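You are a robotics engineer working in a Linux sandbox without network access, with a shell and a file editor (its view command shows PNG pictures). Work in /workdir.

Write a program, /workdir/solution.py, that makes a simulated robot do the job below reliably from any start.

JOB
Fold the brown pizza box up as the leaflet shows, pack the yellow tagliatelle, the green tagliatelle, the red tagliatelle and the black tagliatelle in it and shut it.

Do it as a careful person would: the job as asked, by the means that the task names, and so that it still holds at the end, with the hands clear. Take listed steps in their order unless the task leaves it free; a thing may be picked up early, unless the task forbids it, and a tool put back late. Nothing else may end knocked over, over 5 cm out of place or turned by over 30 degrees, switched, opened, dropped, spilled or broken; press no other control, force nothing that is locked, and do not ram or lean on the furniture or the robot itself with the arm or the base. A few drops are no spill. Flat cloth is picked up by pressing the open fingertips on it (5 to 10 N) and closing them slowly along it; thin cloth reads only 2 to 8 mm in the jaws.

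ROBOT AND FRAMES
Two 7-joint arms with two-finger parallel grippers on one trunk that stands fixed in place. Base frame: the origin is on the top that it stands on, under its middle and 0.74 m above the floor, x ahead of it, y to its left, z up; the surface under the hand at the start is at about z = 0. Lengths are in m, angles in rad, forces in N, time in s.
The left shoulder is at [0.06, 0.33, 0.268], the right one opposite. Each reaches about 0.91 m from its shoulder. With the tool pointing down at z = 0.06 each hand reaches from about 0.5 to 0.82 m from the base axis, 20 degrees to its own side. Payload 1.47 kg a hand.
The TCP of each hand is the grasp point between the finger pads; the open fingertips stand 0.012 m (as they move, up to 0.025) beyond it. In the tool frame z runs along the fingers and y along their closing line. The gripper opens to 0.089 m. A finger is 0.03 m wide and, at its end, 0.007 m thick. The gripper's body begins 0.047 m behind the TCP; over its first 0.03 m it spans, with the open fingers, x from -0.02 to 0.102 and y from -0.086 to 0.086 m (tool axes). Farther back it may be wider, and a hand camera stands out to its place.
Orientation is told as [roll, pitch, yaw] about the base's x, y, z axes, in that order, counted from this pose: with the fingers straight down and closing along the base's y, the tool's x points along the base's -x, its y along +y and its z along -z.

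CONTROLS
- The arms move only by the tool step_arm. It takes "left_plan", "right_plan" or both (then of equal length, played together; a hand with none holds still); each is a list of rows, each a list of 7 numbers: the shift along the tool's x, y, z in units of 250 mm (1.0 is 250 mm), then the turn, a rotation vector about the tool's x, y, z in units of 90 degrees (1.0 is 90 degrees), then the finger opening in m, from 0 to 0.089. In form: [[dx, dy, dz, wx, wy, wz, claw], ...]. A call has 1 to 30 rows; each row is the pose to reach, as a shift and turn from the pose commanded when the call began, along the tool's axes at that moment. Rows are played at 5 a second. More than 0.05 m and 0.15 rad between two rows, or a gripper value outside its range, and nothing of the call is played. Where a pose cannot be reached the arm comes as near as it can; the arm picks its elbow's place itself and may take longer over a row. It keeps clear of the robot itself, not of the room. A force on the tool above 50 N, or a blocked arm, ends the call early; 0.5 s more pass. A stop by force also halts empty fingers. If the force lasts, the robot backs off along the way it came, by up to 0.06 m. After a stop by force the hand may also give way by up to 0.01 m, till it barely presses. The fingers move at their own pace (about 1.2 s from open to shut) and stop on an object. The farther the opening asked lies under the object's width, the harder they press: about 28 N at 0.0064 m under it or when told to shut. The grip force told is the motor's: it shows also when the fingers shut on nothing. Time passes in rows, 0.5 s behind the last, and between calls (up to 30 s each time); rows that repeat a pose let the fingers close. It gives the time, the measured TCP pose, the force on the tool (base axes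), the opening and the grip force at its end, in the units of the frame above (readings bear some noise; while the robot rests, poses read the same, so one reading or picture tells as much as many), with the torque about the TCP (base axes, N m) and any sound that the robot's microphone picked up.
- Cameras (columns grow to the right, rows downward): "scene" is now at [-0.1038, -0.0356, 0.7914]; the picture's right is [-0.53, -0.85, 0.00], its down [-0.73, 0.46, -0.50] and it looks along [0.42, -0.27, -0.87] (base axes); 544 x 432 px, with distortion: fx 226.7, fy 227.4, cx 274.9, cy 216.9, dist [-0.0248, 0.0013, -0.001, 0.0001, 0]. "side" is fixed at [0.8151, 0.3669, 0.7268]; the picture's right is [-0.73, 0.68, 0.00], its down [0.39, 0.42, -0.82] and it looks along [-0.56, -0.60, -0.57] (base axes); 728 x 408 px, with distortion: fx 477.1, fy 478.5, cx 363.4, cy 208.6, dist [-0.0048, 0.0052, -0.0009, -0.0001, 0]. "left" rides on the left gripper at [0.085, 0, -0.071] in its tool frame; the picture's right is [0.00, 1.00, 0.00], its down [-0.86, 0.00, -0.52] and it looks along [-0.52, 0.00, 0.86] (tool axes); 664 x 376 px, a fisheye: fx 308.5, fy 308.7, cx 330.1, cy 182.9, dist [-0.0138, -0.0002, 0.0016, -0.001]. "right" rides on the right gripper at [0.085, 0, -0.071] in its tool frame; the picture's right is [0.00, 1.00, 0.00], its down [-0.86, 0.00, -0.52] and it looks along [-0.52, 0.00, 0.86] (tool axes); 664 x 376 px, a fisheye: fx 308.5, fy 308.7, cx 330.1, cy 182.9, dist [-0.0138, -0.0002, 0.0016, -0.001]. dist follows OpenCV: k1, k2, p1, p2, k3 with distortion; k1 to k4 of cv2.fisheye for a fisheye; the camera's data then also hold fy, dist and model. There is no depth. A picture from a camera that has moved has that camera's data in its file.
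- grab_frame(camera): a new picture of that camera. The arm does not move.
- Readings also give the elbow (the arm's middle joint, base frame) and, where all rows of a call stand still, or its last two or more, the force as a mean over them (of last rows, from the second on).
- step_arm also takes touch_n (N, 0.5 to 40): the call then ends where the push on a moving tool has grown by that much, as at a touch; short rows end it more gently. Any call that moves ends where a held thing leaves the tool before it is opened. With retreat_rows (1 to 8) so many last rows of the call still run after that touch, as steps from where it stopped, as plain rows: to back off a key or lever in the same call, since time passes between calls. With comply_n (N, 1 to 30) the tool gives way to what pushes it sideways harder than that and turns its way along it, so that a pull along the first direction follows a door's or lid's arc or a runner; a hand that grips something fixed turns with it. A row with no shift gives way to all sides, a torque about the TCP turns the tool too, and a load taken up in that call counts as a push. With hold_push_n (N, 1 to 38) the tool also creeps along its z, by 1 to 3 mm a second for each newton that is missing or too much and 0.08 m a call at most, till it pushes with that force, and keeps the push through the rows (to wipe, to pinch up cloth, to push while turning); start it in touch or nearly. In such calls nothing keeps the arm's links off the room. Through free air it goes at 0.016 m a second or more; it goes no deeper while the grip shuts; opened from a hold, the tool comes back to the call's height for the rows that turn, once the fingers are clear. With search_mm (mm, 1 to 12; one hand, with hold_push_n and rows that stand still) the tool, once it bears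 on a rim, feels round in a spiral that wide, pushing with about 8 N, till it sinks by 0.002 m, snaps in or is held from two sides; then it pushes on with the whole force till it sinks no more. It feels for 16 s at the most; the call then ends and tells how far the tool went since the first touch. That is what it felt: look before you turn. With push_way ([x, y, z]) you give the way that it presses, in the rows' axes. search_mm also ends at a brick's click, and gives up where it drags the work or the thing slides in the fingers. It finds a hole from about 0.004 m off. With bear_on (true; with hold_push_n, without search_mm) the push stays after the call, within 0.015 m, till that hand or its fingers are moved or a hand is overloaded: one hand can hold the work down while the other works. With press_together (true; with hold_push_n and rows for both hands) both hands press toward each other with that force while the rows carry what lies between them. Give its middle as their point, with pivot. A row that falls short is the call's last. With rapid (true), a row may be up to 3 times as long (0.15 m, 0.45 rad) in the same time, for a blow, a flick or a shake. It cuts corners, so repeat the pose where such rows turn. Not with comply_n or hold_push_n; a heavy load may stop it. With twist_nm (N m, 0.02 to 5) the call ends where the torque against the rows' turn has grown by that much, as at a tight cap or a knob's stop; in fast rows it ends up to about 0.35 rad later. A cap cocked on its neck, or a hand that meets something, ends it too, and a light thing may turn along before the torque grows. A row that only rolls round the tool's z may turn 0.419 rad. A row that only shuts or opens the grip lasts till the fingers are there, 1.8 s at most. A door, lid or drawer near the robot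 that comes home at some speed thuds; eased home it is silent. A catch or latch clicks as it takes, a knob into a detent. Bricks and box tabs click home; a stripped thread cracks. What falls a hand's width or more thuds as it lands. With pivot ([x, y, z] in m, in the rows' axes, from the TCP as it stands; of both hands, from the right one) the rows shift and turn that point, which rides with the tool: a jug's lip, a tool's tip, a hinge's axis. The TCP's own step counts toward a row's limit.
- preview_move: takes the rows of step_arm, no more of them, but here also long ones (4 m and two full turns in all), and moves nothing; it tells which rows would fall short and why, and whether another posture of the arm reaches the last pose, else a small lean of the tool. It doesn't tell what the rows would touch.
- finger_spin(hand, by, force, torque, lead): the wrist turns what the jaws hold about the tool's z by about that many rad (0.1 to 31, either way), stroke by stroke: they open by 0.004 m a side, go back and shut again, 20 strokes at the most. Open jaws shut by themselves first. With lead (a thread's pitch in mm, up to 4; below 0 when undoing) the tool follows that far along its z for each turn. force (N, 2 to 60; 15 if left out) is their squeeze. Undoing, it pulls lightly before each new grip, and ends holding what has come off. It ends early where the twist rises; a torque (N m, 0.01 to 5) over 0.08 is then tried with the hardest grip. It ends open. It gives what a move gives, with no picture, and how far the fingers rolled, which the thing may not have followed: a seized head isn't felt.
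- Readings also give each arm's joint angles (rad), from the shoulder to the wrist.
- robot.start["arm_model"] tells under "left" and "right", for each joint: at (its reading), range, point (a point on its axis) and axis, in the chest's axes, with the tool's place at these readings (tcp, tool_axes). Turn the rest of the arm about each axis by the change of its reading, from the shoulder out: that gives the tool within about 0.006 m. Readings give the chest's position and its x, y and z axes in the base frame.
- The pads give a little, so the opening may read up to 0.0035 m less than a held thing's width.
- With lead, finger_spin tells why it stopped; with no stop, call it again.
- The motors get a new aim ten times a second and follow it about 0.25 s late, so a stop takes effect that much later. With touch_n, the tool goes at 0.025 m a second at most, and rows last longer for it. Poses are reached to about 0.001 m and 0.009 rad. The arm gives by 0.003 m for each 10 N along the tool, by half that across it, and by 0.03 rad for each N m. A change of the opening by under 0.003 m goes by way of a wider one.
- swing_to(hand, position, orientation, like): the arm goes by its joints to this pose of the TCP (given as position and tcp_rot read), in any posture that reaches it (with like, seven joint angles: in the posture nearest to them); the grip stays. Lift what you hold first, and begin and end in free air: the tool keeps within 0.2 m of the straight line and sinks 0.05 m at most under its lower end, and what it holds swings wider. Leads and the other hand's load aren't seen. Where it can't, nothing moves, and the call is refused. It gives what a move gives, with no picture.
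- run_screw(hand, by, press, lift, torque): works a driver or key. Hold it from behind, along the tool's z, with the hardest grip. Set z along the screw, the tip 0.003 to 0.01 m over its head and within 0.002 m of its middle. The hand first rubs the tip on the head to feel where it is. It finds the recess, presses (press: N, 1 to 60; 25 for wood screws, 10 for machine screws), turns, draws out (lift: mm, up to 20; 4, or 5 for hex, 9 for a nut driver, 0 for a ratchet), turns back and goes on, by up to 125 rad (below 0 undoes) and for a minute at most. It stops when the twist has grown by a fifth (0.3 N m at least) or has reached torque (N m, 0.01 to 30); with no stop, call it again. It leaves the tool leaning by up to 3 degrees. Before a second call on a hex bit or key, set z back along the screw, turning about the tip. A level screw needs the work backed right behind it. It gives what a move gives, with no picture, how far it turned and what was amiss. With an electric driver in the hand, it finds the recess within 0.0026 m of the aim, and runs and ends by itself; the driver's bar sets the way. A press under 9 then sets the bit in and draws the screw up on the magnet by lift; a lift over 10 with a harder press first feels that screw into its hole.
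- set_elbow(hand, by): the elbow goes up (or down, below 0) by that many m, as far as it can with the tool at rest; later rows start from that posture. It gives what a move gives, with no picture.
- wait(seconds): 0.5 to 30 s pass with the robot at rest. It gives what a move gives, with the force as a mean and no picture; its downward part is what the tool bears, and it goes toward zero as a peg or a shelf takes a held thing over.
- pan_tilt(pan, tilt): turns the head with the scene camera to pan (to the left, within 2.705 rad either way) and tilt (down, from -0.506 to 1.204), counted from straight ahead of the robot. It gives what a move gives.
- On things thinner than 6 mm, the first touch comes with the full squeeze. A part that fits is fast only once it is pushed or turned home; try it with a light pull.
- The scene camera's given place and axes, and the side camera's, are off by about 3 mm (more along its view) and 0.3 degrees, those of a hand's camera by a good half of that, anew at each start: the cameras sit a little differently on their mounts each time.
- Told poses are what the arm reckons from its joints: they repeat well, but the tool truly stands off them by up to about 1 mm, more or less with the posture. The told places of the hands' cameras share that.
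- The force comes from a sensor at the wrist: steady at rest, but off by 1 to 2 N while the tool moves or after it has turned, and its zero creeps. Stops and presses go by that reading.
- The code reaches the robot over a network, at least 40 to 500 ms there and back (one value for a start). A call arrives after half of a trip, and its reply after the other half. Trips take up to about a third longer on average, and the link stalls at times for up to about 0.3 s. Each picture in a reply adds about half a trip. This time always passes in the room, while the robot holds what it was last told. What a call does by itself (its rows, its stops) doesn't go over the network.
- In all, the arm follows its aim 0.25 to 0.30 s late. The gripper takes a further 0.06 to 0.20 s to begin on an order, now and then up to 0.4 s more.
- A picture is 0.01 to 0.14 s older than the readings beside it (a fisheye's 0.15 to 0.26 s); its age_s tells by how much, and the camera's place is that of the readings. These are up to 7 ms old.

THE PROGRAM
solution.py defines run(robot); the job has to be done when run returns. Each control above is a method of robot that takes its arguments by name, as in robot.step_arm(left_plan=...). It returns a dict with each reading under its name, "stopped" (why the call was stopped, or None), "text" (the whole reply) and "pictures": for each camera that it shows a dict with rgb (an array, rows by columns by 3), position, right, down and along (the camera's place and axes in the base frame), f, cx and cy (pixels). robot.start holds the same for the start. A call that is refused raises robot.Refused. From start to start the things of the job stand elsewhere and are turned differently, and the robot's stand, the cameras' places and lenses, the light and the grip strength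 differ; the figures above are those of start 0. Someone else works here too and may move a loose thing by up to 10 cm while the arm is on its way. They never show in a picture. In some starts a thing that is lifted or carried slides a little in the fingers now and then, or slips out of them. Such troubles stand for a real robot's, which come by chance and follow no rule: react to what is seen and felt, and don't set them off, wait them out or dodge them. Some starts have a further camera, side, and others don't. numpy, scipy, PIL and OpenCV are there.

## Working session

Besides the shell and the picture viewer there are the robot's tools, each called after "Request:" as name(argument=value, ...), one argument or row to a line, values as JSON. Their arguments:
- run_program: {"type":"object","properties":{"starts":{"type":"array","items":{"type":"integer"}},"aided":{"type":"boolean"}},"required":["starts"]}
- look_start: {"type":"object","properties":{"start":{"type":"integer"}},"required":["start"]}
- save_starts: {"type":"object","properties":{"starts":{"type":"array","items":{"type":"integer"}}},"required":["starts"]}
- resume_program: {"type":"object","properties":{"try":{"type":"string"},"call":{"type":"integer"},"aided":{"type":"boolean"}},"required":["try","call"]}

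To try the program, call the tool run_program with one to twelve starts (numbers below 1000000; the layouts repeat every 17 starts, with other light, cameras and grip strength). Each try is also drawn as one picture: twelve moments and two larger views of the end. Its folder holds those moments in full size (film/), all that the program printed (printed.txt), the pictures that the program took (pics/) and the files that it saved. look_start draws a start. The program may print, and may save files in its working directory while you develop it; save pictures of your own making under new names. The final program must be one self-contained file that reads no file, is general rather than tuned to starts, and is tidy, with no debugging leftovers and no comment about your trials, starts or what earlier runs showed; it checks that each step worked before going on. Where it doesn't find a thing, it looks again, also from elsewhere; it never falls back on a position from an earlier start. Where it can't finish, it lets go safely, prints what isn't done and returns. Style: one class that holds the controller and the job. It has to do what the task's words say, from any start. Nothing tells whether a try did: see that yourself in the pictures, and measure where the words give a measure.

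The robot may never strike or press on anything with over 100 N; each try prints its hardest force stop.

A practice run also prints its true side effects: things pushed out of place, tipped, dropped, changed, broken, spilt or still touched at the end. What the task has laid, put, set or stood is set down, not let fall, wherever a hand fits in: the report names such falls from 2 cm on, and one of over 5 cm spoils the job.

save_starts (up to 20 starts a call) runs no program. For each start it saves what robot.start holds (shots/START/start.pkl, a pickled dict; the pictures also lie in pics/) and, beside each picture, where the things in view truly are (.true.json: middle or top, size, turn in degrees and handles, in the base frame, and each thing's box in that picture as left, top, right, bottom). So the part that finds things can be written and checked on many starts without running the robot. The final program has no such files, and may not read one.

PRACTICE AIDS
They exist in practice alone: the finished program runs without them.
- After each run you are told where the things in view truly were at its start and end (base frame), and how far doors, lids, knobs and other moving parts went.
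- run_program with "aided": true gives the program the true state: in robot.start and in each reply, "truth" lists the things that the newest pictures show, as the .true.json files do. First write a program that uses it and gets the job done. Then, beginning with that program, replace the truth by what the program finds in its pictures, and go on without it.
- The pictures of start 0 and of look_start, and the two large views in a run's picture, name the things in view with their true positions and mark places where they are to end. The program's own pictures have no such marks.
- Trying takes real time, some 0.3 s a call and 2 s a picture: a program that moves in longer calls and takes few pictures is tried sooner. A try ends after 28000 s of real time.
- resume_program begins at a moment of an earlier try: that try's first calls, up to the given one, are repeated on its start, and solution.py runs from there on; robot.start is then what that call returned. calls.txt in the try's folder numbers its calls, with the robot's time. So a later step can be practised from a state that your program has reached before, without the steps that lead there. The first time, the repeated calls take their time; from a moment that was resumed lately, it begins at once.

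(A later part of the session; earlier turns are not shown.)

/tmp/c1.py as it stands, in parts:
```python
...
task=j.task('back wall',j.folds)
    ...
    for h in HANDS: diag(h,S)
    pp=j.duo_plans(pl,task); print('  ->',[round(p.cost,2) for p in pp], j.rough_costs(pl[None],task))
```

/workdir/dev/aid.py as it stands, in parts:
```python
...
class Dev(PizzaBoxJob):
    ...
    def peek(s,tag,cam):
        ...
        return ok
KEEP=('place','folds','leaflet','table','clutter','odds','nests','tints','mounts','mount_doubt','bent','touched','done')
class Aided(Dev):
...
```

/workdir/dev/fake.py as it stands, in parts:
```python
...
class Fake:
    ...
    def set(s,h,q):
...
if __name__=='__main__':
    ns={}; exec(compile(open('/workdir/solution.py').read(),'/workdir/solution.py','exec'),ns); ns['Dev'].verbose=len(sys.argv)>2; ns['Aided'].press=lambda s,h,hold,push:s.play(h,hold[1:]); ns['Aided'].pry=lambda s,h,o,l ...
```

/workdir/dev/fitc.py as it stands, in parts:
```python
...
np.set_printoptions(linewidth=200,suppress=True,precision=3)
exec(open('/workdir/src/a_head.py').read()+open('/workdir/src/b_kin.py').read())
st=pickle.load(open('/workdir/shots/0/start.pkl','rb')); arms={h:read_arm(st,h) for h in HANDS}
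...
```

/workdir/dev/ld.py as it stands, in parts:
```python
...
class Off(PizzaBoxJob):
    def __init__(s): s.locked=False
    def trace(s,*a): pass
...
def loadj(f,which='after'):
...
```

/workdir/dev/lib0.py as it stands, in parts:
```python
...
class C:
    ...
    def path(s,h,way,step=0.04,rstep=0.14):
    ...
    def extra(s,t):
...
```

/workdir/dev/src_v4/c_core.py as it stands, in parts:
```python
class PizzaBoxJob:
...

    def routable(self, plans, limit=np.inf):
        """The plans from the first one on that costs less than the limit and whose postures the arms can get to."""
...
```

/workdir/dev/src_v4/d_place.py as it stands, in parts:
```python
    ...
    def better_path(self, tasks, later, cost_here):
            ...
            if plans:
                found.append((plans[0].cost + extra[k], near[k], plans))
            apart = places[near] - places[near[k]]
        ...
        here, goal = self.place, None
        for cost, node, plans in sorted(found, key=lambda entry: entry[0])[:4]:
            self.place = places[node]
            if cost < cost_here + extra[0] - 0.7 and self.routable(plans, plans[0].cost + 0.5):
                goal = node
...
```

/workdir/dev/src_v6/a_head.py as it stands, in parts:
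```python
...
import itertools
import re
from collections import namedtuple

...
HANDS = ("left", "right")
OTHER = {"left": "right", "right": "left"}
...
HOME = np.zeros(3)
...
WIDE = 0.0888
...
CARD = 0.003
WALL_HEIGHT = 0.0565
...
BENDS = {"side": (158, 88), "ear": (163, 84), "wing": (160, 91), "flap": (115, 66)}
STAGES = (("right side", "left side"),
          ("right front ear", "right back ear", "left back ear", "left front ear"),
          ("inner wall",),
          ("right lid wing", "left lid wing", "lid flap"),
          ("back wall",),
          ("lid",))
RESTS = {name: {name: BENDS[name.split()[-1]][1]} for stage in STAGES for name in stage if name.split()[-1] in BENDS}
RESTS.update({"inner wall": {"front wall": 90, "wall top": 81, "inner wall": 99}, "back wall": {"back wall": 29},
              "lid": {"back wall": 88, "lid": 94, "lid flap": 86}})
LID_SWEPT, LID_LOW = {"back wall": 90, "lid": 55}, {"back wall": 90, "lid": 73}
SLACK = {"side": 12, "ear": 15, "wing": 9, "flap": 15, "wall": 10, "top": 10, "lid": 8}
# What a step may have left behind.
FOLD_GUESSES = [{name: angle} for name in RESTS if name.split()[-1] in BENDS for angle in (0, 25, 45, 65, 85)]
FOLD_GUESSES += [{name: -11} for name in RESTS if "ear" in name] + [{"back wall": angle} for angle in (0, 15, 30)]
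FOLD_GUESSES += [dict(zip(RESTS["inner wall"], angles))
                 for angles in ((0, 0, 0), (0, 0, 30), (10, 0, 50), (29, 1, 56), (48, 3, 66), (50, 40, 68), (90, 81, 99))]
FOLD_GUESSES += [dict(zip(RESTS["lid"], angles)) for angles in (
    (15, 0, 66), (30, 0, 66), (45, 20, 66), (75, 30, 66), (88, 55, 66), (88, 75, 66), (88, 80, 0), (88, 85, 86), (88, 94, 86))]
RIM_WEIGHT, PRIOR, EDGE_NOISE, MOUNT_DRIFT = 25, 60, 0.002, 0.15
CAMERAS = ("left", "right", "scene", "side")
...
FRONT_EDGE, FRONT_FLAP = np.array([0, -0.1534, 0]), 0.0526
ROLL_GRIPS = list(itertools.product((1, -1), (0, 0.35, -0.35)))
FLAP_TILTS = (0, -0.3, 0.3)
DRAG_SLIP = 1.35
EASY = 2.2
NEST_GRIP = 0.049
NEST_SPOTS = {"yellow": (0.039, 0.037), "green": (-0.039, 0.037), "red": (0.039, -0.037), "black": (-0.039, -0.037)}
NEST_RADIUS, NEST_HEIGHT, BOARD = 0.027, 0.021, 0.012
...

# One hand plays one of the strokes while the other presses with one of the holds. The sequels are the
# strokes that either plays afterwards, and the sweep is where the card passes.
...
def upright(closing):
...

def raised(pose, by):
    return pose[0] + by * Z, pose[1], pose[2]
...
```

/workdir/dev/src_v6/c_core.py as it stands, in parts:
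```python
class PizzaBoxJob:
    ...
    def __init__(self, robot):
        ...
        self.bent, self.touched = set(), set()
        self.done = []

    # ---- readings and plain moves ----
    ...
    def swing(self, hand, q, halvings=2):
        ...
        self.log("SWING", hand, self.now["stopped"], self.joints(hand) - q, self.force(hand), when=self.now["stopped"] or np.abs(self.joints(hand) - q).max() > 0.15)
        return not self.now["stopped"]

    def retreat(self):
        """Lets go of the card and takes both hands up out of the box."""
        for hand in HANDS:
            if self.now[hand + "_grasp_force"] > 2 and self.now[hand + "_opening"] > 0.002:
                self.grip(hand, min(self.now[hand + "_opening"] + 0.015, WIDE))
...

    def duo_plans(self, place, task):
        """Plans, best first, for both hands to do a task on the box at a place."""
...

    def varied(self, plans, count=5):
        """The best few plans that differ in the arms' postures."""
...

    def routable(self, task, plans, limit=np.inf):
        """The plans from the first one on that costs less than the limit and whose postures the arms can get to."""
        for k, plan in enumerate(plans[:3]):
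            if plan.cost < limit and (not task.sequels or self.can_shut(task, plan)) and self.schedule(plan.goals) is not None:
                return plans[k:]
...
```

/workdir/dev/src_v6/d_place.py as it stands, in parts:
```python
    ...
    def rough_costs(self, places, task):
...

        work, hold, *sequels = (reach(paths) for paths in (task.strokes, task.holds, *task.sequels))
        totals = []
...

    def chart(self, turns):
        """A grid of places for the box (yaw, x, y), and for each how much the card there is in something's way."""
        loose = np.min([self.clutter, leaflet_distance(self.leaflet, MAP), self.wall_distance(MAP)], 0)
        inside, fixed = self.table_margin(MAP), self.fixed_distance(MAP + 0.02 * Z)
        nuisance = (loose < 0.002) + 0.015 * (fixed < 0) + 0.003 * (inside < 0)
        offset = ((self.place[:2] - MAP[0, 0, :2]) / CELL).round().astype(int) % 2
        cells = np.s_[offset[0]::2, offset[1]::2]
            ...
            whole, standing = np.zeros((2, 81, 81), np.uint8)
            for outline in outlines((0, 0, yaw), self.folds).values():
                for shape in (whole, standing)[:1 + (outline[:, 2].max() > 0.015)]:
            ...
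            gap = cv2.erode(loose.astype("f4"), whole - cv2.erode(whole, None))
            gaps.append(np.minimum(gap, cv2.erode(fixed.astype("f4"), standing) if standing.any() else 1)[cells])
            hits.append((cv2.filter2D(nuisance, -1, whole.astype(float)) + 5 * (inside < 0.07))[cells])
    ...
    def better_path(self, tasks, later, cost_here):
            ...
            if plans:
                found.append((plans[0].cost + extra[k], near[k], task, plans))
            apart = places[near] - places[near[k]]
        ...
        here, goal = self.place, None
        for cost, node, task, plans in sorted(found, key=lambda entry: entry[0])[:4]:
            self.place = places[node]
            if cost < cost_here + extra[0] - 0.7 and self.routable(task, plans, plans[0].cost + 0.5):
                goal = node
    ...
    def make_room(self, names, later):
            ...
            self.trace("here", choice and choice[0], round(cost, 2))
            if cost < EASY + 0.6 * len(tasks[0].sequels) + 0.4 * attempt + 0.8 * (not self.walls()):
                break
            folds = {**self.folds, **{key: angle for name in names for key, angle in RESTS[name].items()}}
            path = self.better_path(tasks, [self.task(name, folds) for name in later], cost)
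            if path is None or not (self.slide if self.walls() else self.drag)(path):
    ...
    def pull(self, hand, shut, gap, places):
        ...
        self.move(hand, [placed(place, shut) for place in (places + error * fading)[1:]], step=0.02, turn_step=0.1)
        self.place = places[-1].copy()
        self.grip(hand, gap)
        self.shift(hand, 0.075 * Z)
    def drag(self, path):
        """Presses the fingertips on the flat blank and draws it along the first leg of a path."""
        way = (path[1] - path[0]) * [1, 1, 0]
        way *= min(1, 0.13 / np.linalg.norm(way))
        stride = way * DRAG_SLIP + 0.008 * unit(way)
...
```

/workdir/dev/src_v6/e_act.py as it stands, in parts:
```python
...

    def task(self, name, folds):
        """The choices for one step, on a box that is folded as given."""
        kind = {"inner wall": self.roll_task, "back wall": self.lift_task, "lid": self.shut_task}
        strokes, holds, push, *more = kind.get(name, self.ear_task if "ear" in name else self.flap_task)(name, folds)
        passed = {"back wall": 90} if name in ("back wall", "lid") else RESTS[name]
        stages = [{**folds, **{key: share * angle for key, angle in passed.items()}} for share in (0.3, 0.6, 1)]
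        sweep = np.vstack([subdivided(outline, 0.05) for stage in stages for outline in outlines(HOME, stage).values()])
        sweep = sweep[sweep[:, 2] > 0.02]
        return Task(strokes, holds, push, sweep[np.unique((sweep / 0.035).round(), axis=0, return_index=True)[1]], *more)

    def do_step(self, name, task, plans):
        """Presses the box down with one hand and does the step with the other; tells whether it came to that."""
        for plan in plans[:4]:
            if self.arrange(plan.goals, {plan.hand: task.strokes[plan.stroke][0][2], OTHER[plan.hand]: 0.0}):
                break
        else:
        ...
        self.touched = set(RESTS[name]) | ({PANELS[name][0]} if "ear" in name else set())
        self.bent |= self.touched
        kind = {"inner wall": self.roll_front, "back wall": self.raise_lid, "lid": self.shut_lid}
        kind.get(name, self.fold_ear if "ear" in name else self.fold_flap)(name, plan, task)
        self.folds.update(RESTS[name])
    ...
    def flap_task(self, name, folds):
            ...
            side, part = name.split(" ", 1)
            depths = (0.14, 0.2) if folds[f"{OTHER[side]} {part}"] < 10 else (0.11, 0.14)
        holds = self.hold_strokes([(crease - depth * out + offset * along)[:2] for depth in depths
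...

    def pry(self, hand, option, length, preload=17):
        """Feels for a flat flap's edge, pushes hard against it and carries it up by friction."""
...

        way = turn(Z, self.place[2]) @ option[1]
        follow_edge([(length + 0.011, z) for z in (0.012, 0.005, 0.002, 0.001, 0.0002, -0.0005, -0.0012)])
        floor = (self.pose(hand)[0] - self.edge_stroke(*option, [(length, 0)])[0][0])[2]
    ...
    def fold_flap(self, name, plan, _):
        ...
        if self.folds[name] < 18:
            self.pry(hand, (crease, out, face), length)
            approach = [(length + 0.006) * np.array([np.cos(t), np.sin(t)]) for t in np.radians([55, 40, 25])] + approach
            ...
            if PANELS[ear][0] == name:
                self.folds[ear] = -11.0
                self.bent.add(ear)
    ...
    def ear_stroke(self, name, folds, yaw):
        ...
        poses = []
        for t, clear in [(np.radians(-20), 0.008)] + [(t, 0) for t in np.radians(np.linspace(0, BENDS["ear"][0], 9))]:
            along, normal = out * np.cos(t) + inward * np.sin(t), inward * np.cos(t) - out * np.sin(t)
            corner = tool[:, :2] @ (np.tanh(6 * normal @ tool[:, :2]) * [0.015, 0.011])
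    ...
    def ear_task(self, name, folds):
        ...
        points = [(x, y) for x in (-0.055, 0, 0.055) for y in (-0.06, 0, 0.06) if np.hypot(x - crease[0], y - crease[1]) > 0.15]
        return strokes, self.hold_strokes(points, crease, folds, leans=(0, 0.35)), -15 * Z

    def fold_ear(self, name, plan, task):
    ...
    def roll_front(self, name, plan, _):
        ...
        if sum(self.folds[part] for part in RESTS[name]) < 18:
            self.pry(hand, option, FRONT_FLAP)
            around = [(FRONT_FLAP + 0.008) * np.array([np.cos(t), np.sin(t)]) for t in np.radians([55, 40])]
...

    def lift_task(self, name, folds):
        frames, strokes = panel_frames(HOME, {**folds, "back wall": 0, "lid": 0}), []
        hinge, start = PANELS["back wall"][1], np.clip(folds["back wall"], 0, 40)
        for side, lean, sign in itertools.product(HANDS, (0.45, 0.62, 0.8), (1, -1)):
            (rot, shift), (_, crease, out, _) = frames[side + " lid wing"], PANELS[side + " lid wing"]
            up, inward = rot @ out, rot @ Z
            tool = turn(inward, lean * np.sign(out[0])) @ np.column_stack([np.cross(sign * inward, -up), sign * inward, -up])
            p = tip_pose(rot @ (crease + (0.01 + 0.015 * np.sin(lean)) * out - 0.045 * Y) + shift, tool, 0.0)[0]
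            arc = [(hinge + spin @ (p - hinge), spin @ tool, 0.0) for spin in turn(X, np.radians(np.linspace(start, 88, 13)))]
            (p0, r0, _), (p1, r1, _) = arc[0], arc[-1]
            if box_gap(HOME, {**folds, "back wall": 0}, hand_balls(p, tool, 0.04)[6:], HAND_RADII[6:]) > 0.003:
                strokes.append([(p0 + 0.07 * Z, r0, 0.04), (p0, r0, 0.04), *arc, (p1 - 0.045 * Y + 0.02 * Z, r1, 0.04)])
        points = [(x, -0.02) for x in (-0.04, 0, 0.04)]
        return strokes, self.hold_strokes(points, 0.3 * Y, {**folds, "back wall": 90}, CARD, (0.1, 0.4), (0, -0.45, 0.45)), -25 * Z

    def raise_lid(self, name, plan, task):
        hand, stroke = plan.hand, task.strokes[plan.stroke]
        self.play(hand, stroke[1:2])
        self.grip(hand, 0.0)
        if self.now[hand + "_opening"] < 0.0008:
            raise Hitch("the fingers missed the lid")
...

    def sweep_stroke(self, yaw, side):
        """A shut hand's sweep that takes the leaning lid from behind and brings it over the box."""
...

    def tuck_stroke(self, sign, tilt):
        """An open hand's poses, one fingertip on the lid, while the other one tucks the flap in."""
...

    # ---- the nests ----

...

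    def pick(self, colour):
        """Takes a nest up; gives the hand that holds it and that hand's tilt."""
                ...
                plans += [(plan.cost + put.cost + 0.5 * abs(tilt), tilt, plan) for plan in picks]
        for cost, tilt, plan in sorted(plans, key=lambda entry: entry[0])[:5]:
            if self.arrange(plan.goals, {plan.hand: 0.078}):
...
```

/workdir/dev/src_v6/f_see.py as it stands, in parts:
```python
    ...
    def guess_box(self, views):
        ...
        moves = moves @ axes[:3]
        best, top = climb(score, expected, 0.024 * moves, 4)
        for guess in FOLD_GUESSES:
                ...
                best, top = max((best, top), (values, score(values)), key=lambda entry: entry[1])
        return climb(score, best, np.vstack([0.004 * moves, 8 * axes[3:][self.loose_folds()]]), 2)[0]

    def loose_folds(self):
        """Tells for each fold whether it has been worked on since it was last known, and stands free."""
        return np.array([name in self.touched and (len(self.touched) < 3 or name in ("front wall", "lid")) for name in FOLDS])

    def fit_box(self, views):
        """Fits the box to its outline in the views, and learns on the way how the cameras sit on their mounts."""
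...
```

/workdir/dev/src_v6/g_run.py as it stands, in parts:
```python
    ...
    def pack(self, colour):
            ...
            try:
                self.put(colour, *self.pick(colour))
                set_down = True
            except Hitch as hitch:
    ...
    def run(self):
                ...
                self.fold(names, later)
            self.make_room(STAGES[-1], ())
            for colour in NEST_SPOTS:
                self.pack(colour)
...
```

```bash
cd /workdir; cat > /tmp/ed1.py <<'EOF'
import re
def sub(f,a,b,n=1):
    s=open('/workdir/src/'+f).read(); assert s.count(a)>=1,(f,a); assert n!=1 or s.count(a)==1,(f,a,s.count(a)); open('/workdir/src/'+f,'w').write(s.replace(a,b))
def cut(f,a,b,new):
    s=open('/workdir/src/'+f).read(); i=s.index(a); k=s.index(b,i) if b else len(s); open('/workdir/src/'+f,'w').write(s[:i]+new+s[k:])
EOF
cat > /tmp/e2.py <<'EOF'
exec(open('/tmp/ed1.py').read())
f='a_head.py'
sub(f,'"back wall": {"back wall": 29}','"back wall": {"back wall": 25}')
sub(f,'LID_SWEPT, LID_LOW = {"back wall": 90, "lid": 55}, {"back wall": 90, "lid": 73}\n','EAR_SPLAY = (-5, -20, -33)\n')
sub(f,'FOLD_GUESSES += [{name: -11} for name in RESTS if "ear" in name] + [{"back wall": angle} for angle in (0, 15, 30)]',
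 'FOLD_GUESSES += [{name: angle} for name in RESTS if "ear" in name for angle in (-20, -45, -70)]\nFOLD_GUESSES += [{"back wall": angle} for angle in (0, 12, 25, 35)]')
cut(f,'FOLD_GUESSES += [dict(zip(RESTS["lid"], angles))','RIM_WEIGHT','''FOLD_GUESSES += [dict(zip(RESTS["lid"], angles)) for angles in (
    *itertools.product((10, 25, 40, 55, 70), (-5, 15, 35, 55), (66,)), (88, 55, 66), (88, 75, 66), (88, 80, 0), (88, 85, 86), (88, 94, 86))]
''')
sub(f,'FLAP_TILTS = (0, -0.3, 0.3)\nDRAG_SLIP = 1.35','''FLAP_TILTS = (0, -0.3, 0.3)
NEST_TILTS = (0, -0.3, 0.3, -0.55, 0.55)
SWEEP_GRIPS = list(itertools.product(np.radians([0, 45, 135, 180, 225, 270, 315]), (-0.5, -0.25, 0, 0.25, 0.5)))
TUCK_GRIPS = list(itertools.product((1, -1), (-0.5, -0.25, 0, 0.25, 0.5)))
DRAG_SLIP = 1.27''')
cut(f,'# One hand plays one of the strokes','Plan = ','''# One of the hands plays one of the strokes while the other presses with one of the holds, if there are any.
# The sweep is where the card passes.
Task = namedtuple("Task", "strokes holds push sweep handicap hands", defaults=(0.0, HANDS))
''')
sub(f,'def raised(pose, by):','''def touching(point, normal, rot):
    """The pose in which the shut fingertips meet a surface with this normal at a point."""
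    return tip_pose(point + rot[:, :2] @ (np.tanh(6 * normal @ rot[:, :2]) * [0.015, 0.007]), rot, 0.0)


def raised(pose, by):''')
sub(f,'import re\nfrom collections import namedtuple','import re\nfrom collections import Counter, namedtuple')

f='c_core.py'
sub(f,'        self.done = []\n','        self.done, self.tries = [], Counter()\n')
sub(f,'        return not self.now["stopped"]\n','        return not self.now["stopped"] and np.abs(self.joints(hand) - q).max() < 0.4\n')
sub(f,'''        """Lets go of the card and takes both hands up out of the box."""
        for hand in HANDS:
''','''        """Sets down or lets go of what the hands hold, and takes them up out of the box."""
        for hand in HANDS:
            if self.holds_nest(hand):
                fall = self.tip(hand)[2]
                self.try_move(hand, [raised(self.aim[hand], -fall)], step=0.01, touch_n=4)
''')
cut(f,'    def duo_plans(self','    def varied','''    def task_plans(self, place, task):
        """Plans, best first, to do a task on the box at a place."""
        def there(paths):
            return [[placed(place, pose) for pose in path] for path in paths]

        strokes, holds, plans = there(task.strokes), there(task.holds), []
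        if not holds:
            return self.solo_plans(strokes, task.hands, task.handicap[:, 0])
        sweep = self.sweep_cost(place, task)
        for hand in task.hands if sweep < np.inf else ():
            ways = self.postures(hand, strokes, 24, task.handicap.min(1))
            props = self.postures(OTHER[hand], holds, 240 // len(holds[0])) if ways else []
            if not props:
                continue
            gaps = self.pair_gaps(hand, [way.balls for way in ways], [way.balls for way in props])
            cost = (task.handicap - task.handicap.min(1, keepdims=True))[np.ix_([w.stroke for w in ways], [w.stroke for w in props])]
            cost += np.add.outer([way.cost for way in ways], [way.cost for way in props]) + sweep
            cost = np.where(gaps > 0, cost + crowding(gaps), np.inf)
            pairs = {*enumerate(cost.argmin(1)), *zip(cost.argmin(0), itertools.count())}
            plans += [Plan(cost[i, j], hand, ways[i].stroke, {hand: ways[i].posture, OTHER[hand]: props[j].posture},
                           props[j].stroke) for i, j in pairs if cost[i, j] < np.inf]
        return self.varied(plans)

''')
sub(f,'def routable(self, task, plans, limit=np.inf):','def routable(self, plans, limit=np.inf):')
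sub(f,' and (not task.sequels or self.can_shut(task, plan))','')

f='d_place.py'
sub(f,'duo_plans','task_plans',0)
cut(f,'        work, hold, *sequels =','    def chart','''        work = reach(task.strokes)
        if not task.holds:
            return np.min([work[hand][0] + crowding(self.shoulder_gap(OTHER[hand], places)) for hand in task.hands], 0)
        hold, totals = reach(task.holds), []
        for hand, leftward in zip(HANDS, (1, -1)):
            crossing = np.maximum(0, 0.08 - leftward * (work[hand][1] - hold[OTHER[hand]][1]))
            totals.append(work[hand][0] + hold[OTHER[hand]][0] + 6 * crossing)
        return np.minimum(*totals) + self.sweep_cost(places, task)

    def shoulder_gap(self, hand, places):
        """The room that one arm's shoulder leaves the other hand over the box."""
        return np.linalg.norm(places[:, :2] - self.arms[hand]["point"][0, :2], axis=1) - 0.22

''')
sub(f,'inside, fixed = self.table_margin(MAP), self.fixed_distance(MAP + 0.02 * Z)','''inside, fixed = self.table_margin(MAP), self.fixed_distance(MAP + 0.02 * Z)
        ears = [name for name in PANELS if "ear" in name and self.folds[name] < 0]
        states = [{**self.folds, **dict.fromkeys(ears, splay)} for splay in EAR_SPLAY]''')
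sub(f,'for outline in outlines((0, 0, yaw), self.folds).values():','for outline in (outline for folds in states for outline in outlines((0, 0, yaw), folds).values()):')
sub(f,'cv2.erode(fixed.astype("f4"), standing) if','cv2.erode(fixed.astype("f4"), standing) - 0.006 if')
sub(f,'found.append((plans[0].cost + extra[k], near[k], task, plans))','found.append((plans[0].cost + extra[k], near[k], plans))')
sub(f,'for cost, node, task, plans in sorted(found','for cost, node, plans in sorted(found')
sub(f,'self.routable(task, plans, plans[0].cost + 0.5)','self.routable(plans, plans[0].cost + 0.5)')
sub(f,'self.routable(tasks[k], self.task_plans(self.place, tasks[k]), cost)','self.routable(self.task_plans(self.place, tasks[k]), cost)')
sub(f,'if cost < EASY + 0.6 * len(tasks[0].sequels) + 0.4 * attempt + 0.8 * (not self.walls()):','if cost < EASY + 0.4 * attempt + 0.8 * (not self.walls() or "lid" in names):')
sub(f,'for key, angle in RESTS[name].items()}}\n            path','for key, angle in RESTS.get(name, {}).items()}}\n            path')
sub(f,'''        self.place = places[-1].copy()
''','''        for colour in set(NEST_SPOTS) & set(self.done):
            self.nests[colour] = standing(seen_from(self.place, self.nests[colour]), places[-1])
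        self.place = places[-1].copy()
''')
sub(f,'-22 * Z','-9 * Z')
sub(f,'''        way = (path[1] - path[0]) * [1, 1, 0]
''','''        way = (next((place for place in path if np.linalg.norm(place - path[0]) > 0.025), path[-1]) - path[0]) * [1, 1, 0]
''')

f='e_act.py'
cut(f,'    def task(self, name, folds):','    def do_step','''    def task(self, name, folds):
        """The choices for one step, on a box that is folded as given. Another try favours other choices."""
        if name in NEST_SPOTS:
            return self.pack_task(name, folds)
        kind = {"inner wall": self.roll_task, "back wall": self.lift_task, "lid": self.shut_task}
        strokes, holds, push, handicap = kind.get(name, self.ear_task if "ear" in name else self.flap_task)(name, folds)
        rng, spread = np.random.default_rng(self.tries[name]), 1.5 * (self.tries[name] > 0)
        handicap = handicap + np.add.outer(rng.uniform(0, spread, len(strokes)), rng.uniform(0, spread, len(holds)))
        passed = {"back wall": {"back wall": 88, "lid": LID_LAG}, "lid": {"back wall": 90}}.get(name, RESTS[name])
        stages = [{**folds, **{key: share * angle for key, angle in passed.items()}} for share in (0.3, 0.6, 1)]
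        sweep = np.vstack([subdivided(outline, 0.05) for stage in stages for outline in outlines(HOME, stage).values()])
        sweep = sweep[sweep[:, 2] > 0.02]
        return Task(strokes, holds, push, sweep[np.unique((sweep / 0.035).round(), axis=0, return_index=True)[1]], handicap)

''')
sub(f,'''        self.bent |= self.touched
''','''        self.bent |= self.touched
        self.tries[name] += 1
''')
sub(f,'depths = (0.14, 0.2) if folds[f"{OTHER[side]} {part}"] < 10 else (0.11, 0.14)','depths = (0.14, 0.2) if part == "side" and folds[OTHER[side] + " side"] < 10 else (0.11, 0.14)')
sub(f,'def pry(self, hand, option, length, preload=17):','def pry(self, name, hand, option, length):')
sub(f,'        way = turn(Z, self.place[2]) @ option[1]\n','        way, preload = turn(Z, self.place[2]) @ option[1], min(14 + 3 * self.tries[name], 23)\n')
sub(f,'self.pry(hand, (crease','self.pry(name, hand, (crease')
sub(f,'self.pry(hand, option, FRONT_FLAP)','self.pry(name, hand, option, FRONT_FLAP)')
sub(f,'self.folds[ear] = -11.0','self.folds[ear] = EAR_SPLAY[1]')
sub(f,'''        for t, clear in [(np.radians(-20), 0.008)] + [(t, 0) for t in np.radians(np.linspace(0, BENDS["ear"][0], 9))]:
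''','''        start = -100 if self.tries[name] else EAR_SPLAY[-1]
        for t, clear in zip(np.radians(np.linspace(start, BENDS["ear"][0], 10)), [0.008] + [0] * 9):
''')
sub(f,'leans=(0, 0.35)), -15 * Z\n','leans=(0, 0.35)), -15 * Z, 0.0\n')
cut(f,'    def lift_task(self','    def raise_lid','''    def lift_task(self, name, folds):
        """A hand pinches a wing and turns the back wall up by it, while the lid lags behind."""
        flat, strokes, handicap = {**folds, "back wall": 0, "lid": 0}, [], []
        states = zip(np.linspace(folds["back wall"], 88, 11), np.linspace(folds["lid"], LID_LAG, 11))
        frames = [panel_frames(HOME, {**folds, "back wall": wall, "lid": lid})["lid"] for wall, lid in states]
        for side, along, lean, tilt, sign in itertools.product(HANDS, (-0.045, 0.01), (0.2, 0.45, 0.7), (-0.25, 0, 0.25), (1, -1)):
            _, crease, out, _ = PANELS[side + " lid wing"]
            wing = turn(np.cross(out, Z), np.radians(RESTS[side + " lid wing"][side + " lid wing"]) + tilt)
            tool = turn(wing @ Z, lean * out[0]) @ np.column_stack([np.cross(sign * wing @ Z, -wing @ out), sign * wing @ Z, -wing @ out])
            p = tip_pose(crease + along * Y + (0.01 + 0.015 * np.sin(lean)) * wing @ out, tool, 0.0)[0]
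            if box_gap(HOME, flat, hand_balls(p, tool, 0.04)[6:], HAND_RADII[6:]) > 0.003:
                arc = [(rot @ p + shift, rot @ tool, 0.0) for rot, shift in frames]
                first, last = (*arc[0][:2], 0.04), (*arc[-1][:2], 0.04)
                strokes.append([raised(first, 0.07), first, *arc, raised(last, 0.05)])
                handicap.append([2 * abs(tilt) + 0.3 * (along > 0)])
        points = itertools.product((-0.04, 0, 0.04), (-0.035, 0.01))
        holds = self.hold_strokes(points, 0.3 * Y, {**folds, "back wall": 88, "lid": LID_LAG}, CARD, (0.1, 0.4), (0, -0.4, 0.4))
        return strokes, holds, -25 * Z, np.array(handicap)

''')
cut(f,'    def sweep_stroke(self','    def tuck_stroke','''    def sweep_paths(self, yaw, side):
        """A shut hand's poses that stand the lid up from behind, push it over the box, and back the box up."""
        def hand(point, normal, lean):
            return touching(np.asarray(point), normal, turn(X, -lean) @ turn(Y, side) @ upright(turn(Z, yaw) @ X))

        stand = []
        for t, clear in zip(np.radians([14, 22, 32, 45, 60, 75]), (0.02, 0, 0, 0, 0, 0)):
            corner = PANELS["back wall"][1] + turn(X, t) @ [0, 0.2365, -CARD / 2]
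            stand.append(hand(corner + turn(X, -0.35) @ [0, clear, -0.022], Y, 0.35))
        stand += [hand([0, y, z], Y, lean) for y, z, lean in ((0.108, 0.205, 0.35), (0.15, 0.07, 0.4), (0.12, 0.085, 0.4))]
        push = [hand(self.lid_point(rise, along), turn(X, np.radians(90 - rise)) @ Y, 0.5)
                for rise, along in ((75, 0.052), (60, 0.057), (45, 0.062), (33, 0.064))]
        stop = [hand([0, y, z], Y, 0.5) for y, z in ((0.075, 0.11), (0.125, 0.085), (0.12, 0.036), (0.0985, 0.036))]
        return [raised(stand[0], 0.13), *stand], push, stop

''')
cut(f,'    def tuck_stroke(self','    # ---- the nests','''    def tuck_paths(self, sign, tilt):
        """A hand's poses that hold the front wall down, go over to the lid, and there tuck the flap in with the free finger."""
        def axes(lean):
            return turn(X, lean) @ upright(sign * Y) @ turn(Y, tilt)

        touch, tuck = touching(np.array([0, -0.0945, WALL_HEIGHT]), Z, axes(0.8)), []
        over = [raised(touch, 0.005), (touch[0] + 0.005 * Z - 0.05 * touch[1][:, 2], *touch[1:]),
                tip_pose([0, -0.15, 0.19], axes(0.3), 0.0)]
        for rise, along, lean, gap in [(35, 0.166, 9, WIDE), (26, 0.166, 12, WIDE), (17, 0.167, 14, WIDE),
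                                       (17, 0.167, 14, 0.052), (17, 0.15, 14, 0.052), (17, 0.13, 14, 0.052),
                                       (13, 0.131, 17, 0.052), (10.5, 0.134, 19, 0.052), (10, 0.145, 10, 0.07),
                                       (8, 0.16, 5, WIDE), (-1.5, 0.16, 5, WIDE)]:
            rot = axes(np.radians(lean))
            tuck.append(tip_pose(self.lid_point(rise, along) + 0.015 * np.sign(tilt) * rot[:, 0], rot, gap, sign))
        return [raised(touch, 0.085), touch], over + [raised(tuck[0], 0.04)], tuck

    def shut_task(self, name, folds):
        strokes = [[*stand[:2], stand[4], *stand[7:9], push[1], push[-1], stop[-1]]
                   for stand, push, stop in (self.sweep_paths(*grip) for grip in SWEEP_GRIPS)]
        holds = [[*hold, *over[1:], tuck[5], tuck[-1], raised(tuck[-1], 0.08)]
                 for hold, over, tuck in (self.tuck_paths(*grip) for grip in TUCK_GRIPS)]
        handicap = np.add.outer([abs(side) for _, side in SWEEP_GRIPS], [abs(tilt) for _, tilt in TUCK_GRIPS])
        return strokes, holds, -28 * Z, 0.6 * handicap

    def shut_lid(self, name, plan, _):
        rear, front = plan.hand, OTHER[plan.hand]
        (stand, push, stop), (_, over, tuck) = self.sweep_paths(*SWEEP_GRIPS[plan.stroke]), self.tuck_paths(*TUCK_GRIPS[plan.hold])
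        self.play(rear, stand[1:8], step=0.02)
        self.peek("top", "scene")
        self.play(rear, stand[8:], step=0.02)
        self.peek("stood", "scene")
        self.play(rear, push, step=0.01)
        self.peek("swept", "scene")
        self.ease(front)
        self.play(front, over)
        self.play(front, tuck[:2], step=0.02)
        self.play(rear, stop[:2])
        self.play(front, tuck[2:3], step=0.02)
        self.play(rear, stop[2:], step=0.02)
        self.peek("stop", "scene")
        self.play(front, tuck[3:6], step=0.008)
        self.peek("tucked", front)
        self.play(front, tuck[6:], step=0.008)
        self.peek("home", front)
        self.shift(front, 0.08 * Z)
        self.play(rear, [stop[2], raised(stop[2], 0.08)])

''')
cut(f,'    def pick(self, colour):','        for cost, tilt, plan in sorted(plans','''    def pick_plans(self, colour):
        """For each hand and tilt that gets at a nest, the best plans to take it."""
        plans = {}
        for tilt in NEST_TILTS:
            strokes = self.nest_grasps(self.nests[colour], tilt, 0.078)
            handicap = self.tightness(colour, np.array([hand_balls(*down) for _, down in strokes])) + 0.5 * abs(tilt)
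            plans.update({(hand, tilt): self.solo_plans(strokes, (hand,), handicap)[:2] for hand in HANDS})
        if not any(plans.values()):
            raise Hitch("no hand gets at it")
        return {grasp: found for grasp, found in plans.items() if found}

    def pack_task(self, colour, _):
        """The strokes that set a nest down in the box, for the hand that takes it up best."""
        costs = {grasp: plans[0].cost for grasp, plans in self.pick_plans(colour).items()}
        good = [grasp for grasp, cost in costs.items() if cost < min(costs.values()) + 1]
        strokes = [stroke for tilt in {tilt for _, tilt in good}
                   for stroke in self.nest_grasps(np.array([*NEST_SPOTS[colour], CARD]), tilt, NEST_GRIP)]
        balls = standing(np.array([hand_balls(*down[:2], 0.066) for _, down in strokes]), self.place)
        handicap = self.tightness(colour, balls, 0.012)[:, None]
        return Task(strokes, [], None, None, handicap - handicap.min(), tuple({hand for hand, _ in good}))

    def pick(self, colour):
        """Takes a nest up; gives the hand that holds it and that hand's tilt."""
        plans = []
        for (hand, tilt), picks in self.pick_plans(colour).items():
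            puts, handicap = self.put_choices(colour, tilt)
            plans += [(plan.cost + put.cost, tilt, plan) for put in self.solo_plans(puts, (hand,), handicap)[:1] for plan in picks]
''')
sub('a_head.py','EAR_SPLAY = (-5, -20, -33)\n','EAR_SPLAY = (-5, -20, -33)\nLID_LAG = -38\n')

f='g_run.py'
sub(f,'            self.make_room(STAGES[-1], ())\n','')
sub(f,'''                self.put(colour, *self.pick(colour))
''','''                self.make_room([colour], STAGES[-1])
                self.put(colour, *self.pick(colour))
''')

f='f_see.py'
cut(f,'        best, top = climb(score, expected, 0.024','        return climb(score, best, np.vstack','''        best, top = expected, -np.inf
        for _ in range(1 + bool(self.touched)):
            starts = [best]
            for guess in FOLD_GUESSES:
                if set(guess) <= self.touched and (len(guess) > 1 or len(self.touched) < 3):
                    starts.append(best.copy())
                    starts[-1][[3 + FOLDS.index(name) for name in guess]] = list(guess.values())
            starts = [best] * (top == -np.inf) + sorted(starts[1:], key=score)[-2:]
            best, top = max((best, top), *(climb(score, start, 0.024 * moves, 4) for start in starts), key=lambda entry: entry[1])
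''')
cut(f,'        return np.array([name in self.touched and','    def fit_box','''        free = self.touched if len(self.touched) < 3 else self.touched & {"front wall", "lid"}
        if "back wall" in self.bent and self.folds["back wall"] < 80:
            free = free | {"back wall", "lid"}
        return np.array([name in free for name in FOLDS])

''')
EOF
python /tmp/e2.py && sed -i "s/'bent','touched','done')/'bent','touched','done','tries')/" dev/aid.py && sed -i "s/ns\['Aided'\].pry=lambda s,h,o,l/ns['Aided'].pry=lambda s,n,h,o,l/" dev/fake.py && sed -i "s/def __init__(s): s.locked=False/def __init__(s): s.tries=Counter()/" dev/ld.py && dev/mk.sh dev/x0.py && sed -i 's/duo_plans/task_plans/' /tmp/c1.py && python /tmp/c1.py | cut -c1-120
```

```text
[  0.195   0.152 -62.187] [  0.411  -0.142 276.856] [ 0.295 -0.14   0.     0.35   0.605] {'B': 0, 'FW': 90, 'WT': 81, 'I
66 106
[[-3.054 -2.025 -3.054 -0.052 -3.054 -1.658 -3.054]
 [ 3.054  2.059  3.054  2.95   3.054  3.107  3.054]]
[ 0.195  0.152 -1.085]
left able 56 ik 661 clear 136 room 271 conv 593 all 64 viol [ 20  34  33 282  81   0  61]
right able 56 ik 15 clear 8 room 15 conv 15 all 8 viol [0 0 0 0 0 0 0]
  -> [np.float64(0.95), np.float64(1.04), np.float64(1.06), np.float64(1.07), np.float64(1.13)] [0.688]
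[0.3 0.  0. ]
left able 40 ik 430 clear 52 room 137 conv 376 all 15 viol [ 62   0   9  24 154 101  63]
right able 40 ik 48 clear 31 room 39 conv 41 all 29 viol [8 0 0 1 0 0 1]
  -> [] [inf]
[0.3   0.    3.142]
left able 24 ik 41 clear 20 room 33 conv 34 all 20 viol [8 0 0 2 0 0 0]
right able 24 ik 198 clear 154 room 30 conv 173 all 27 viol [26  0  8 20 93 66 33]
  -> [] [inf]
[0.3   0.    1.571]
left able 30 ik 296 clear 74 room 143 conv 263 all 30 viol [37  0 19 17 64 43 21]
right able 30 ik 296 clear 98 room 143 conv 263 all 35 viol [37  0 19 17 64 43 21]
  -> [] [inf]
[ 0.3    0.    -1.571]
left able 0 none
right able 0 none
  -> [] [inf]
[0.4   0.    1.571]
left able 47 ik 529 clear 139 room 237 conv 449 all 72 viol [ 47   0  11  31 111 153  29]
right able 47 ik 533 clear 162 room 243 conv 452 all 83 viol [ 48   0  11  28 108 155  27]
  -> [] [inf]
[ 0.2    0.    -1.571]
left able 0 none
right able 0 none
  -> [] [inf]
```

```bash
cd /workdir; cat > /tmp/c2.py <<'EOF'
exec(open('/workdir/dev/ld.py').read())
import time
j,views,d=loadj('/workdir/runs/053_start61/look054.pkl')
F=dict(j.folds)
for grip in TUCK_GRIPS[:5]:
    hold,over,tuck=j.tuck_paths(*grip)
    b=hand_balls(*hold[1]); g=[]
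    for bw,l in [(90,x) for x in (10,20,30,40,50,57)]+[(70,40),(80,50)]:
        fr=panel_frames(HOME,{**F,'back wall':bw,'lid':l,'lid flap':55}); dist=9
        for n in('lid','lid flap','left lid wing','right lid wing'):
            rot,sh=fr[n]; o=PANELS[n][3]; loc=(b-sh)@rot; dist=min(dist,(np.linalg.norm(loc-np.clip(loc,o.min(0),o.max(0)),axis=-1)-HAND_RADII).min())
        g.append(dist)
    path=between([hold[1],*over],0.01,0.05); S={**F,'back wall':90,'lid':57}
    gg=[box_gap(HOME,S,hand_balls(*p),HAND_RADII) for p in path]
    print(grip,(1000*np.array(g)).round(),(1000*np.array(gg[3::3])).round())
for run,n in(('053_start61',54),('053_start64',43),('053_start63',40)):
    j,views,d=loadj('/workdir/runs/%s/look%03d.pkl'%(run,n)); t=time.time()
    task=j.task('lid',j.folds); pp=j.task_plans(j.place,task)
    print(run,d['tag'],d['now']['clock'],j.place*[1,1,57.3],[(round(p.cost,2),p.hand,np.round(SWEEP_GRIPS[p.stroke],2).tolist(),TUCK_GRIPS[p.hold]) for p in pp[:3]],j.rough_costs(j.place[None],task),round(time.time()-t,1))
EOF
python /tmp/c2.py; for r in 61 64 63; do grep -E "look .* (packed|before lid)" runs/053_start$r/trace.txt | tail -4 | cut -c1-100; done
```

```text
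(1, -0.5) [145. 123.  91.  55.  19.  -0. 138.  61.] [22. 28. 36. 55. 78. 56. 45.]
(1, -0.25) [152. 129.  92.  55.  20.   2. 141.  62.] [24. 29. 37. 56. 79. 57. 44.]
(1, 0) [154. 129.  92.  55.  20.   2. 141.  62.] [23. 29. 37. 56. 80. 56. 41.]
(1, 0.25) [152. 129.  92.  55.  20.   2. 141.  62.] [24. 29. 37. 56. 79. 57. 44.]
(1, 0.5) [145. 123.  91.  55.  19.  -0. 138.  61.] [22. 28. 36. 55. 78. 56. 45.]
053_start61 before lid 961.0 [  0.27    0.169 -52.837] [(np.float64(6.02), 'left', [4.71, 0.25], (1, 0.5)), (np.float64(6.02), 'left', [5.5, 0.5], (1, 0.5)), (np.float64(6.17), 'left', [3.93, 0.25], (1, 0.5))] [1.224] 0.2
053_start64 before lid 685.8 [  0.3     0.141 302.404] [] [1.443] 0.2
053_start63 after 671.9 [  0.198   0.091 -35.322] [] [5.84] 0.2
1201 !  look 70 before lid LF=66 moved [32.8 20.9 -3.4] ERR [ 3.3 99.9 -2.8] BAD BW 75/25 L 27/55
1227 !  look 73 before lid  moved [-12.5 -13.6  -2.5] ERR [ 2.7 44.  -4.7] BAD BW 75/25 L 7/41
1236 !  look 74 before lid  moved [-20.9 -23.2  -3.9] ERR [ 6.7 13.1 -8.5] BAD BW 75/25 L -0/41
1242 !  look 75 before lid  moved [1.5 8.8 8.6] ERR [ 1.  19.9  0.1] BAD BW 45/25 L 24/41
799 !  look 49 before lid    BAD BW 75/52 L 22/53 LF 66/28
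855 !  look 51 before lid L=53 moved [21.9 10.4  4.9]  BAD BW 75/52 L 12/53 LF 66/28
862 !  look 52 before lid    BAD BW 75/52 L 16/53 LF 66/28
905 !  look 54 before lid    BAD BW 75/52 L 32/53 LF 66/28
946 !  look 57 before lid  moved [-0.9  6.5 -0.1] ERR [-0.5 30.9 -0.9] 
1012 !  look 60 before lid  moved [-8.6 13.9 -2.6] ERR [ -8.5 201.2  -0.3] BAD BW 88/0 L 100/32 LF 0
1045 !  look 62 before lid  moved [  1.3 -48.1   2. ] ERR [ -3.1 130.1   1. ] BAD BW 88/0 L 79/32 LF
1067 !  look 64 before lid  moved [ -0.7 -37.   -0.6] ERR [ -2.7 133.1   1.2] BAD BW 88/0 L 85/32 LF
```

```bash
cd /workdir; cat > /tmp/e3.py <<'EOF'
exec(open('/tmp/ed1.py').read())
f='e_act.py'
sub(f,'''        self.play(rear, push, step=0.01)
        self.peek("swept", "scene")
        self.ease(front)
        self.play(front, over)
        self.play(front, tuck[:2], step=0.02)
''','''        self.play(rear, push[:-1], step=0.01)
        self.peek("swept", "scene")
        self.ease(front)
        self.play(front, over[:-1])
        self.play(rear, push[-1:], step=0.01)
        self.play(front, over[-1:] + tuck[:2], step=0.02)
''')
EOF
python /tmp/e3.py; cat > /tmp/c3.py <<'EOF'
exec(open('/workdir/dev/ld.py').read())
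import time
j,views,d=loadj('/workdir/runs/053_start61/look054.pkl'); print(j.leaflet*[1,1,57.3])
task=j.task('lid',j.folds)
def parts(pl):
    S=[[placed(pl,p) for p in s] for s in task.strokes]; H=[[placed(pl,p) for p in s] for s in task.holds]; out=[]
    for h in HANDS:
        w=j.postures(h,S,24,task.handicap.min(1)); p=j.postures(OTHER[h],H,30)
        if w and p:
            g=j.pair_gaps(h,[x.balls for x in w],[x.balls for x in p]); out.append('%s rear %d %.1f front %d %.1f gap %.0f'%(h[0],len(w),min(x.cost for x in w),len(p),min(x.cost for x in p),1000*g.max()))
        else: out.append('%s %d %d'%(h[0],len(w),len(p)))
    return out
for pl in [(0.27,0.169,-53),(0.3,0.141,-58),(0.2,0.1,-60),(0.15,0.12,-60),(0.2,0.05,-45),(0.2,0.0,-30),(0.22,-0.1,0),(0.25,0.2,-90),(0.35,0.2,-100),(0.25,0.3,180),(0.2,0.1,180),(0.2,-0.1,180)]:
    pl=np.array(pl)*[1,1,1/57.3]; pp=j.task_plans(pl,task)
    print((pl*[1,1,57.3]).round(2),round(pp[0].cost,1) if pp else None,j.rough_costs(pl[None],task).round(1),parts(pl))
EOF
python /tmp/c3.py
```

```text
[  0.459  -0.111 266.192]
[  0.27   0.17 -53.  ] 6.0 [1.2] ['l rear 24 0.6 front 1 5.1 gap 59', 'r 0 0']
[  0.3    0.14 -58.  ] None [1.8] ['l 24 0', 'r 0 4']
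[  0.2   0.1 -60. ] None [8.3] ['l 24 0', 'r 0 0']
[  0.15   0.12 -60.  ] None [7.3] ['l 24 0', 'r 0 0']
[  0.2    0.05 -45.  ] None [3.7] ['l 24 0', 'r 0 2']
[  0.2   0.  -30. ] None [8.4] ['l 24 0', 'r 0 2']
[ 0.22 -0.1   0.  ] 3.2 [1.3] ['l rear 24 1.5 front 3 1.4 gap 59', 'r 7 0']
[  0.25   0.2  -90.  ] None [1.5] ['l 24 0', 'r 0 0']
[   0.35    0.2  -100.  ] None [inf] ['l 0 3', 'r 0 0']
[  0.25   0.3  180.  ] None [79.5] ['l 24 0', 'r 24 0']
[  0.2   0.1 180. ] None [1.7] ['l 3 0', 'r 24 0']
[  0.2  -0.1 180. ] None [inf] ['l 0 27', 'r rear 3 2.1 front 2 1.8 gap 35']
```

```bash
cd /workdir; cat >> dev/ld.py <<'EOF'
def diag(j,hand,strokes):
    arm=j.arms[hand]
    keys = np.unique(np.linspace(0, len(strokes[0]) - 1, 8).round().astype(int))
    p, rot, gap = (np.array([[stroke[k][i] for k in keys] for stroke in strokes]) for i in range(3))
    able = np.flatnonzero(j.room_gap(hand_balls(p, rot, gap), HAND_RADII).min(1) > 0)
    q = backward(arm, p[able, 0, None], rot[able, 0, None], np.linspace(-2.85, 2.85, 20))
    which = np.broadcast_to(able[:, None], q.shape[:-1]).ravel(); q=q.reshape(-1,7); n0=(j.joint_room(hand, q) > 0.1).sum()
    good = (j.joint_room(hand, q) > 0.1) & (np.abs(q[:, 1]) < 1.25) & (np.abs(q[:, 2]) < 1.9)
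    which,q=which[good],q[good]; path=[q]
    if not len(q): print(' ',hand,'able',len(able),'none',n0); return
    for k in range(1,len(keys)): path.append(follow(arm,path[-1],p[which,k],rot[which,k]))
    path=np.stack(path,1); tcp,axes,links,_=forward(arm,path)
    balls=np.concatenate([links,hand_balls(tcp,axes,gap[which])],-2)
    clear,room=j.arm_gap(hand,balls),j.joint_room(hand,path).min(1); conv=np.linalg.norm(tcp-p[which],axis=-1).max(1)<0.002
    lo,hi=arm['range'].T; viol=((path<lo+0.08)|(path>hi-0.08)).any(1).sum(0)
    print(' ',hand,'able',len(able),'ik',n0,len(q),'clear',(clear>0).sum(0),'room',(room>0.08).sum(),'conv',conv.sum(),'all',((clear.min(1)>0)&(room>0.08)&conv).sum(),'viol',viol)
EOF
cat > /tmp/c4.py <<'EOF'
exec(open('/workdir/dev/ld.py').read())
j,views,d=loadj('/workdir/runs/053_start61/look054.pkl')
task=j.task('lid',j.folds)
for pl in [(0.27,0.169,-53),(0.3,0.141,-58),(0.2,0.05,-45),(0.22,-0.1,0),(0.25,0.2,-90),(0.2,0.1,180),(0.25,0.1,-20),(0.3,0.2,-30)]:
    print(pl); pl=np.array(pl)*[1,1,1/57.3]; H=[[placed(pl,p) for p in s] for s in task.holds]
    diag(j,'right' if abs(pl[2])<2 else 'left',H)
EOF
python /tmp/c4.py
```

```text
(0.27, 0.169, -53)
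  right able 6 ik 159 104 clear [67 68 74 79 96 89 90 90] room 29 conv 19 all 1 viol [12  0  7 30 28  2 20]
(0.3, 0.141, -58)
  right able 8 ik 197 134 clear [ 69  66  65 109 123 111 111 121] room 53 conv 46 all 0 viol [ 9  1  5 26 40  3 26]
(0.2, 0.05, -45)
  right able 3 ik 32 19 clear [ 9  8 12  6 19 13 13 15] room 1 conv 9 all 0 viol [ 5  0  0  5 14  0  0]
(0.22, -0.1, 0)
  right able 5 ik 109 43 clear [30 43 43 35 36 39 40 41] room 8 conv 21 all 3 viol [ 0  0  0  7 23  2 17]
(0.25, 0.2, -90)
  right able 3 ik 61 33 clear [ 2  7  3 10 28 24 23 27] room 16 conv 27 all 0 viol [4 0 1 0 5 0 8]
(0.2, 0.1, 180)
  left able 4 ik 69 29 clear [ 8 10  5 16 19 18 23 20] room 6 conv 13 all 0 viol [ 0  0  0  5 13  6  6]
(0.25, 0.1, -20)
  right able 9 ik 134 91 clear [84 85 85 80 85 80 74 84] room 18 conv 22 all 4 viol [21  0  2 39 31  2 10]
(0.3, 0.2, -30)
  right able 10 ik 400 328 clear [273 244 256 275 279 281 279 296] room 142 conv 53 all 7 viol [88  1 14 44 60  3 39]
```

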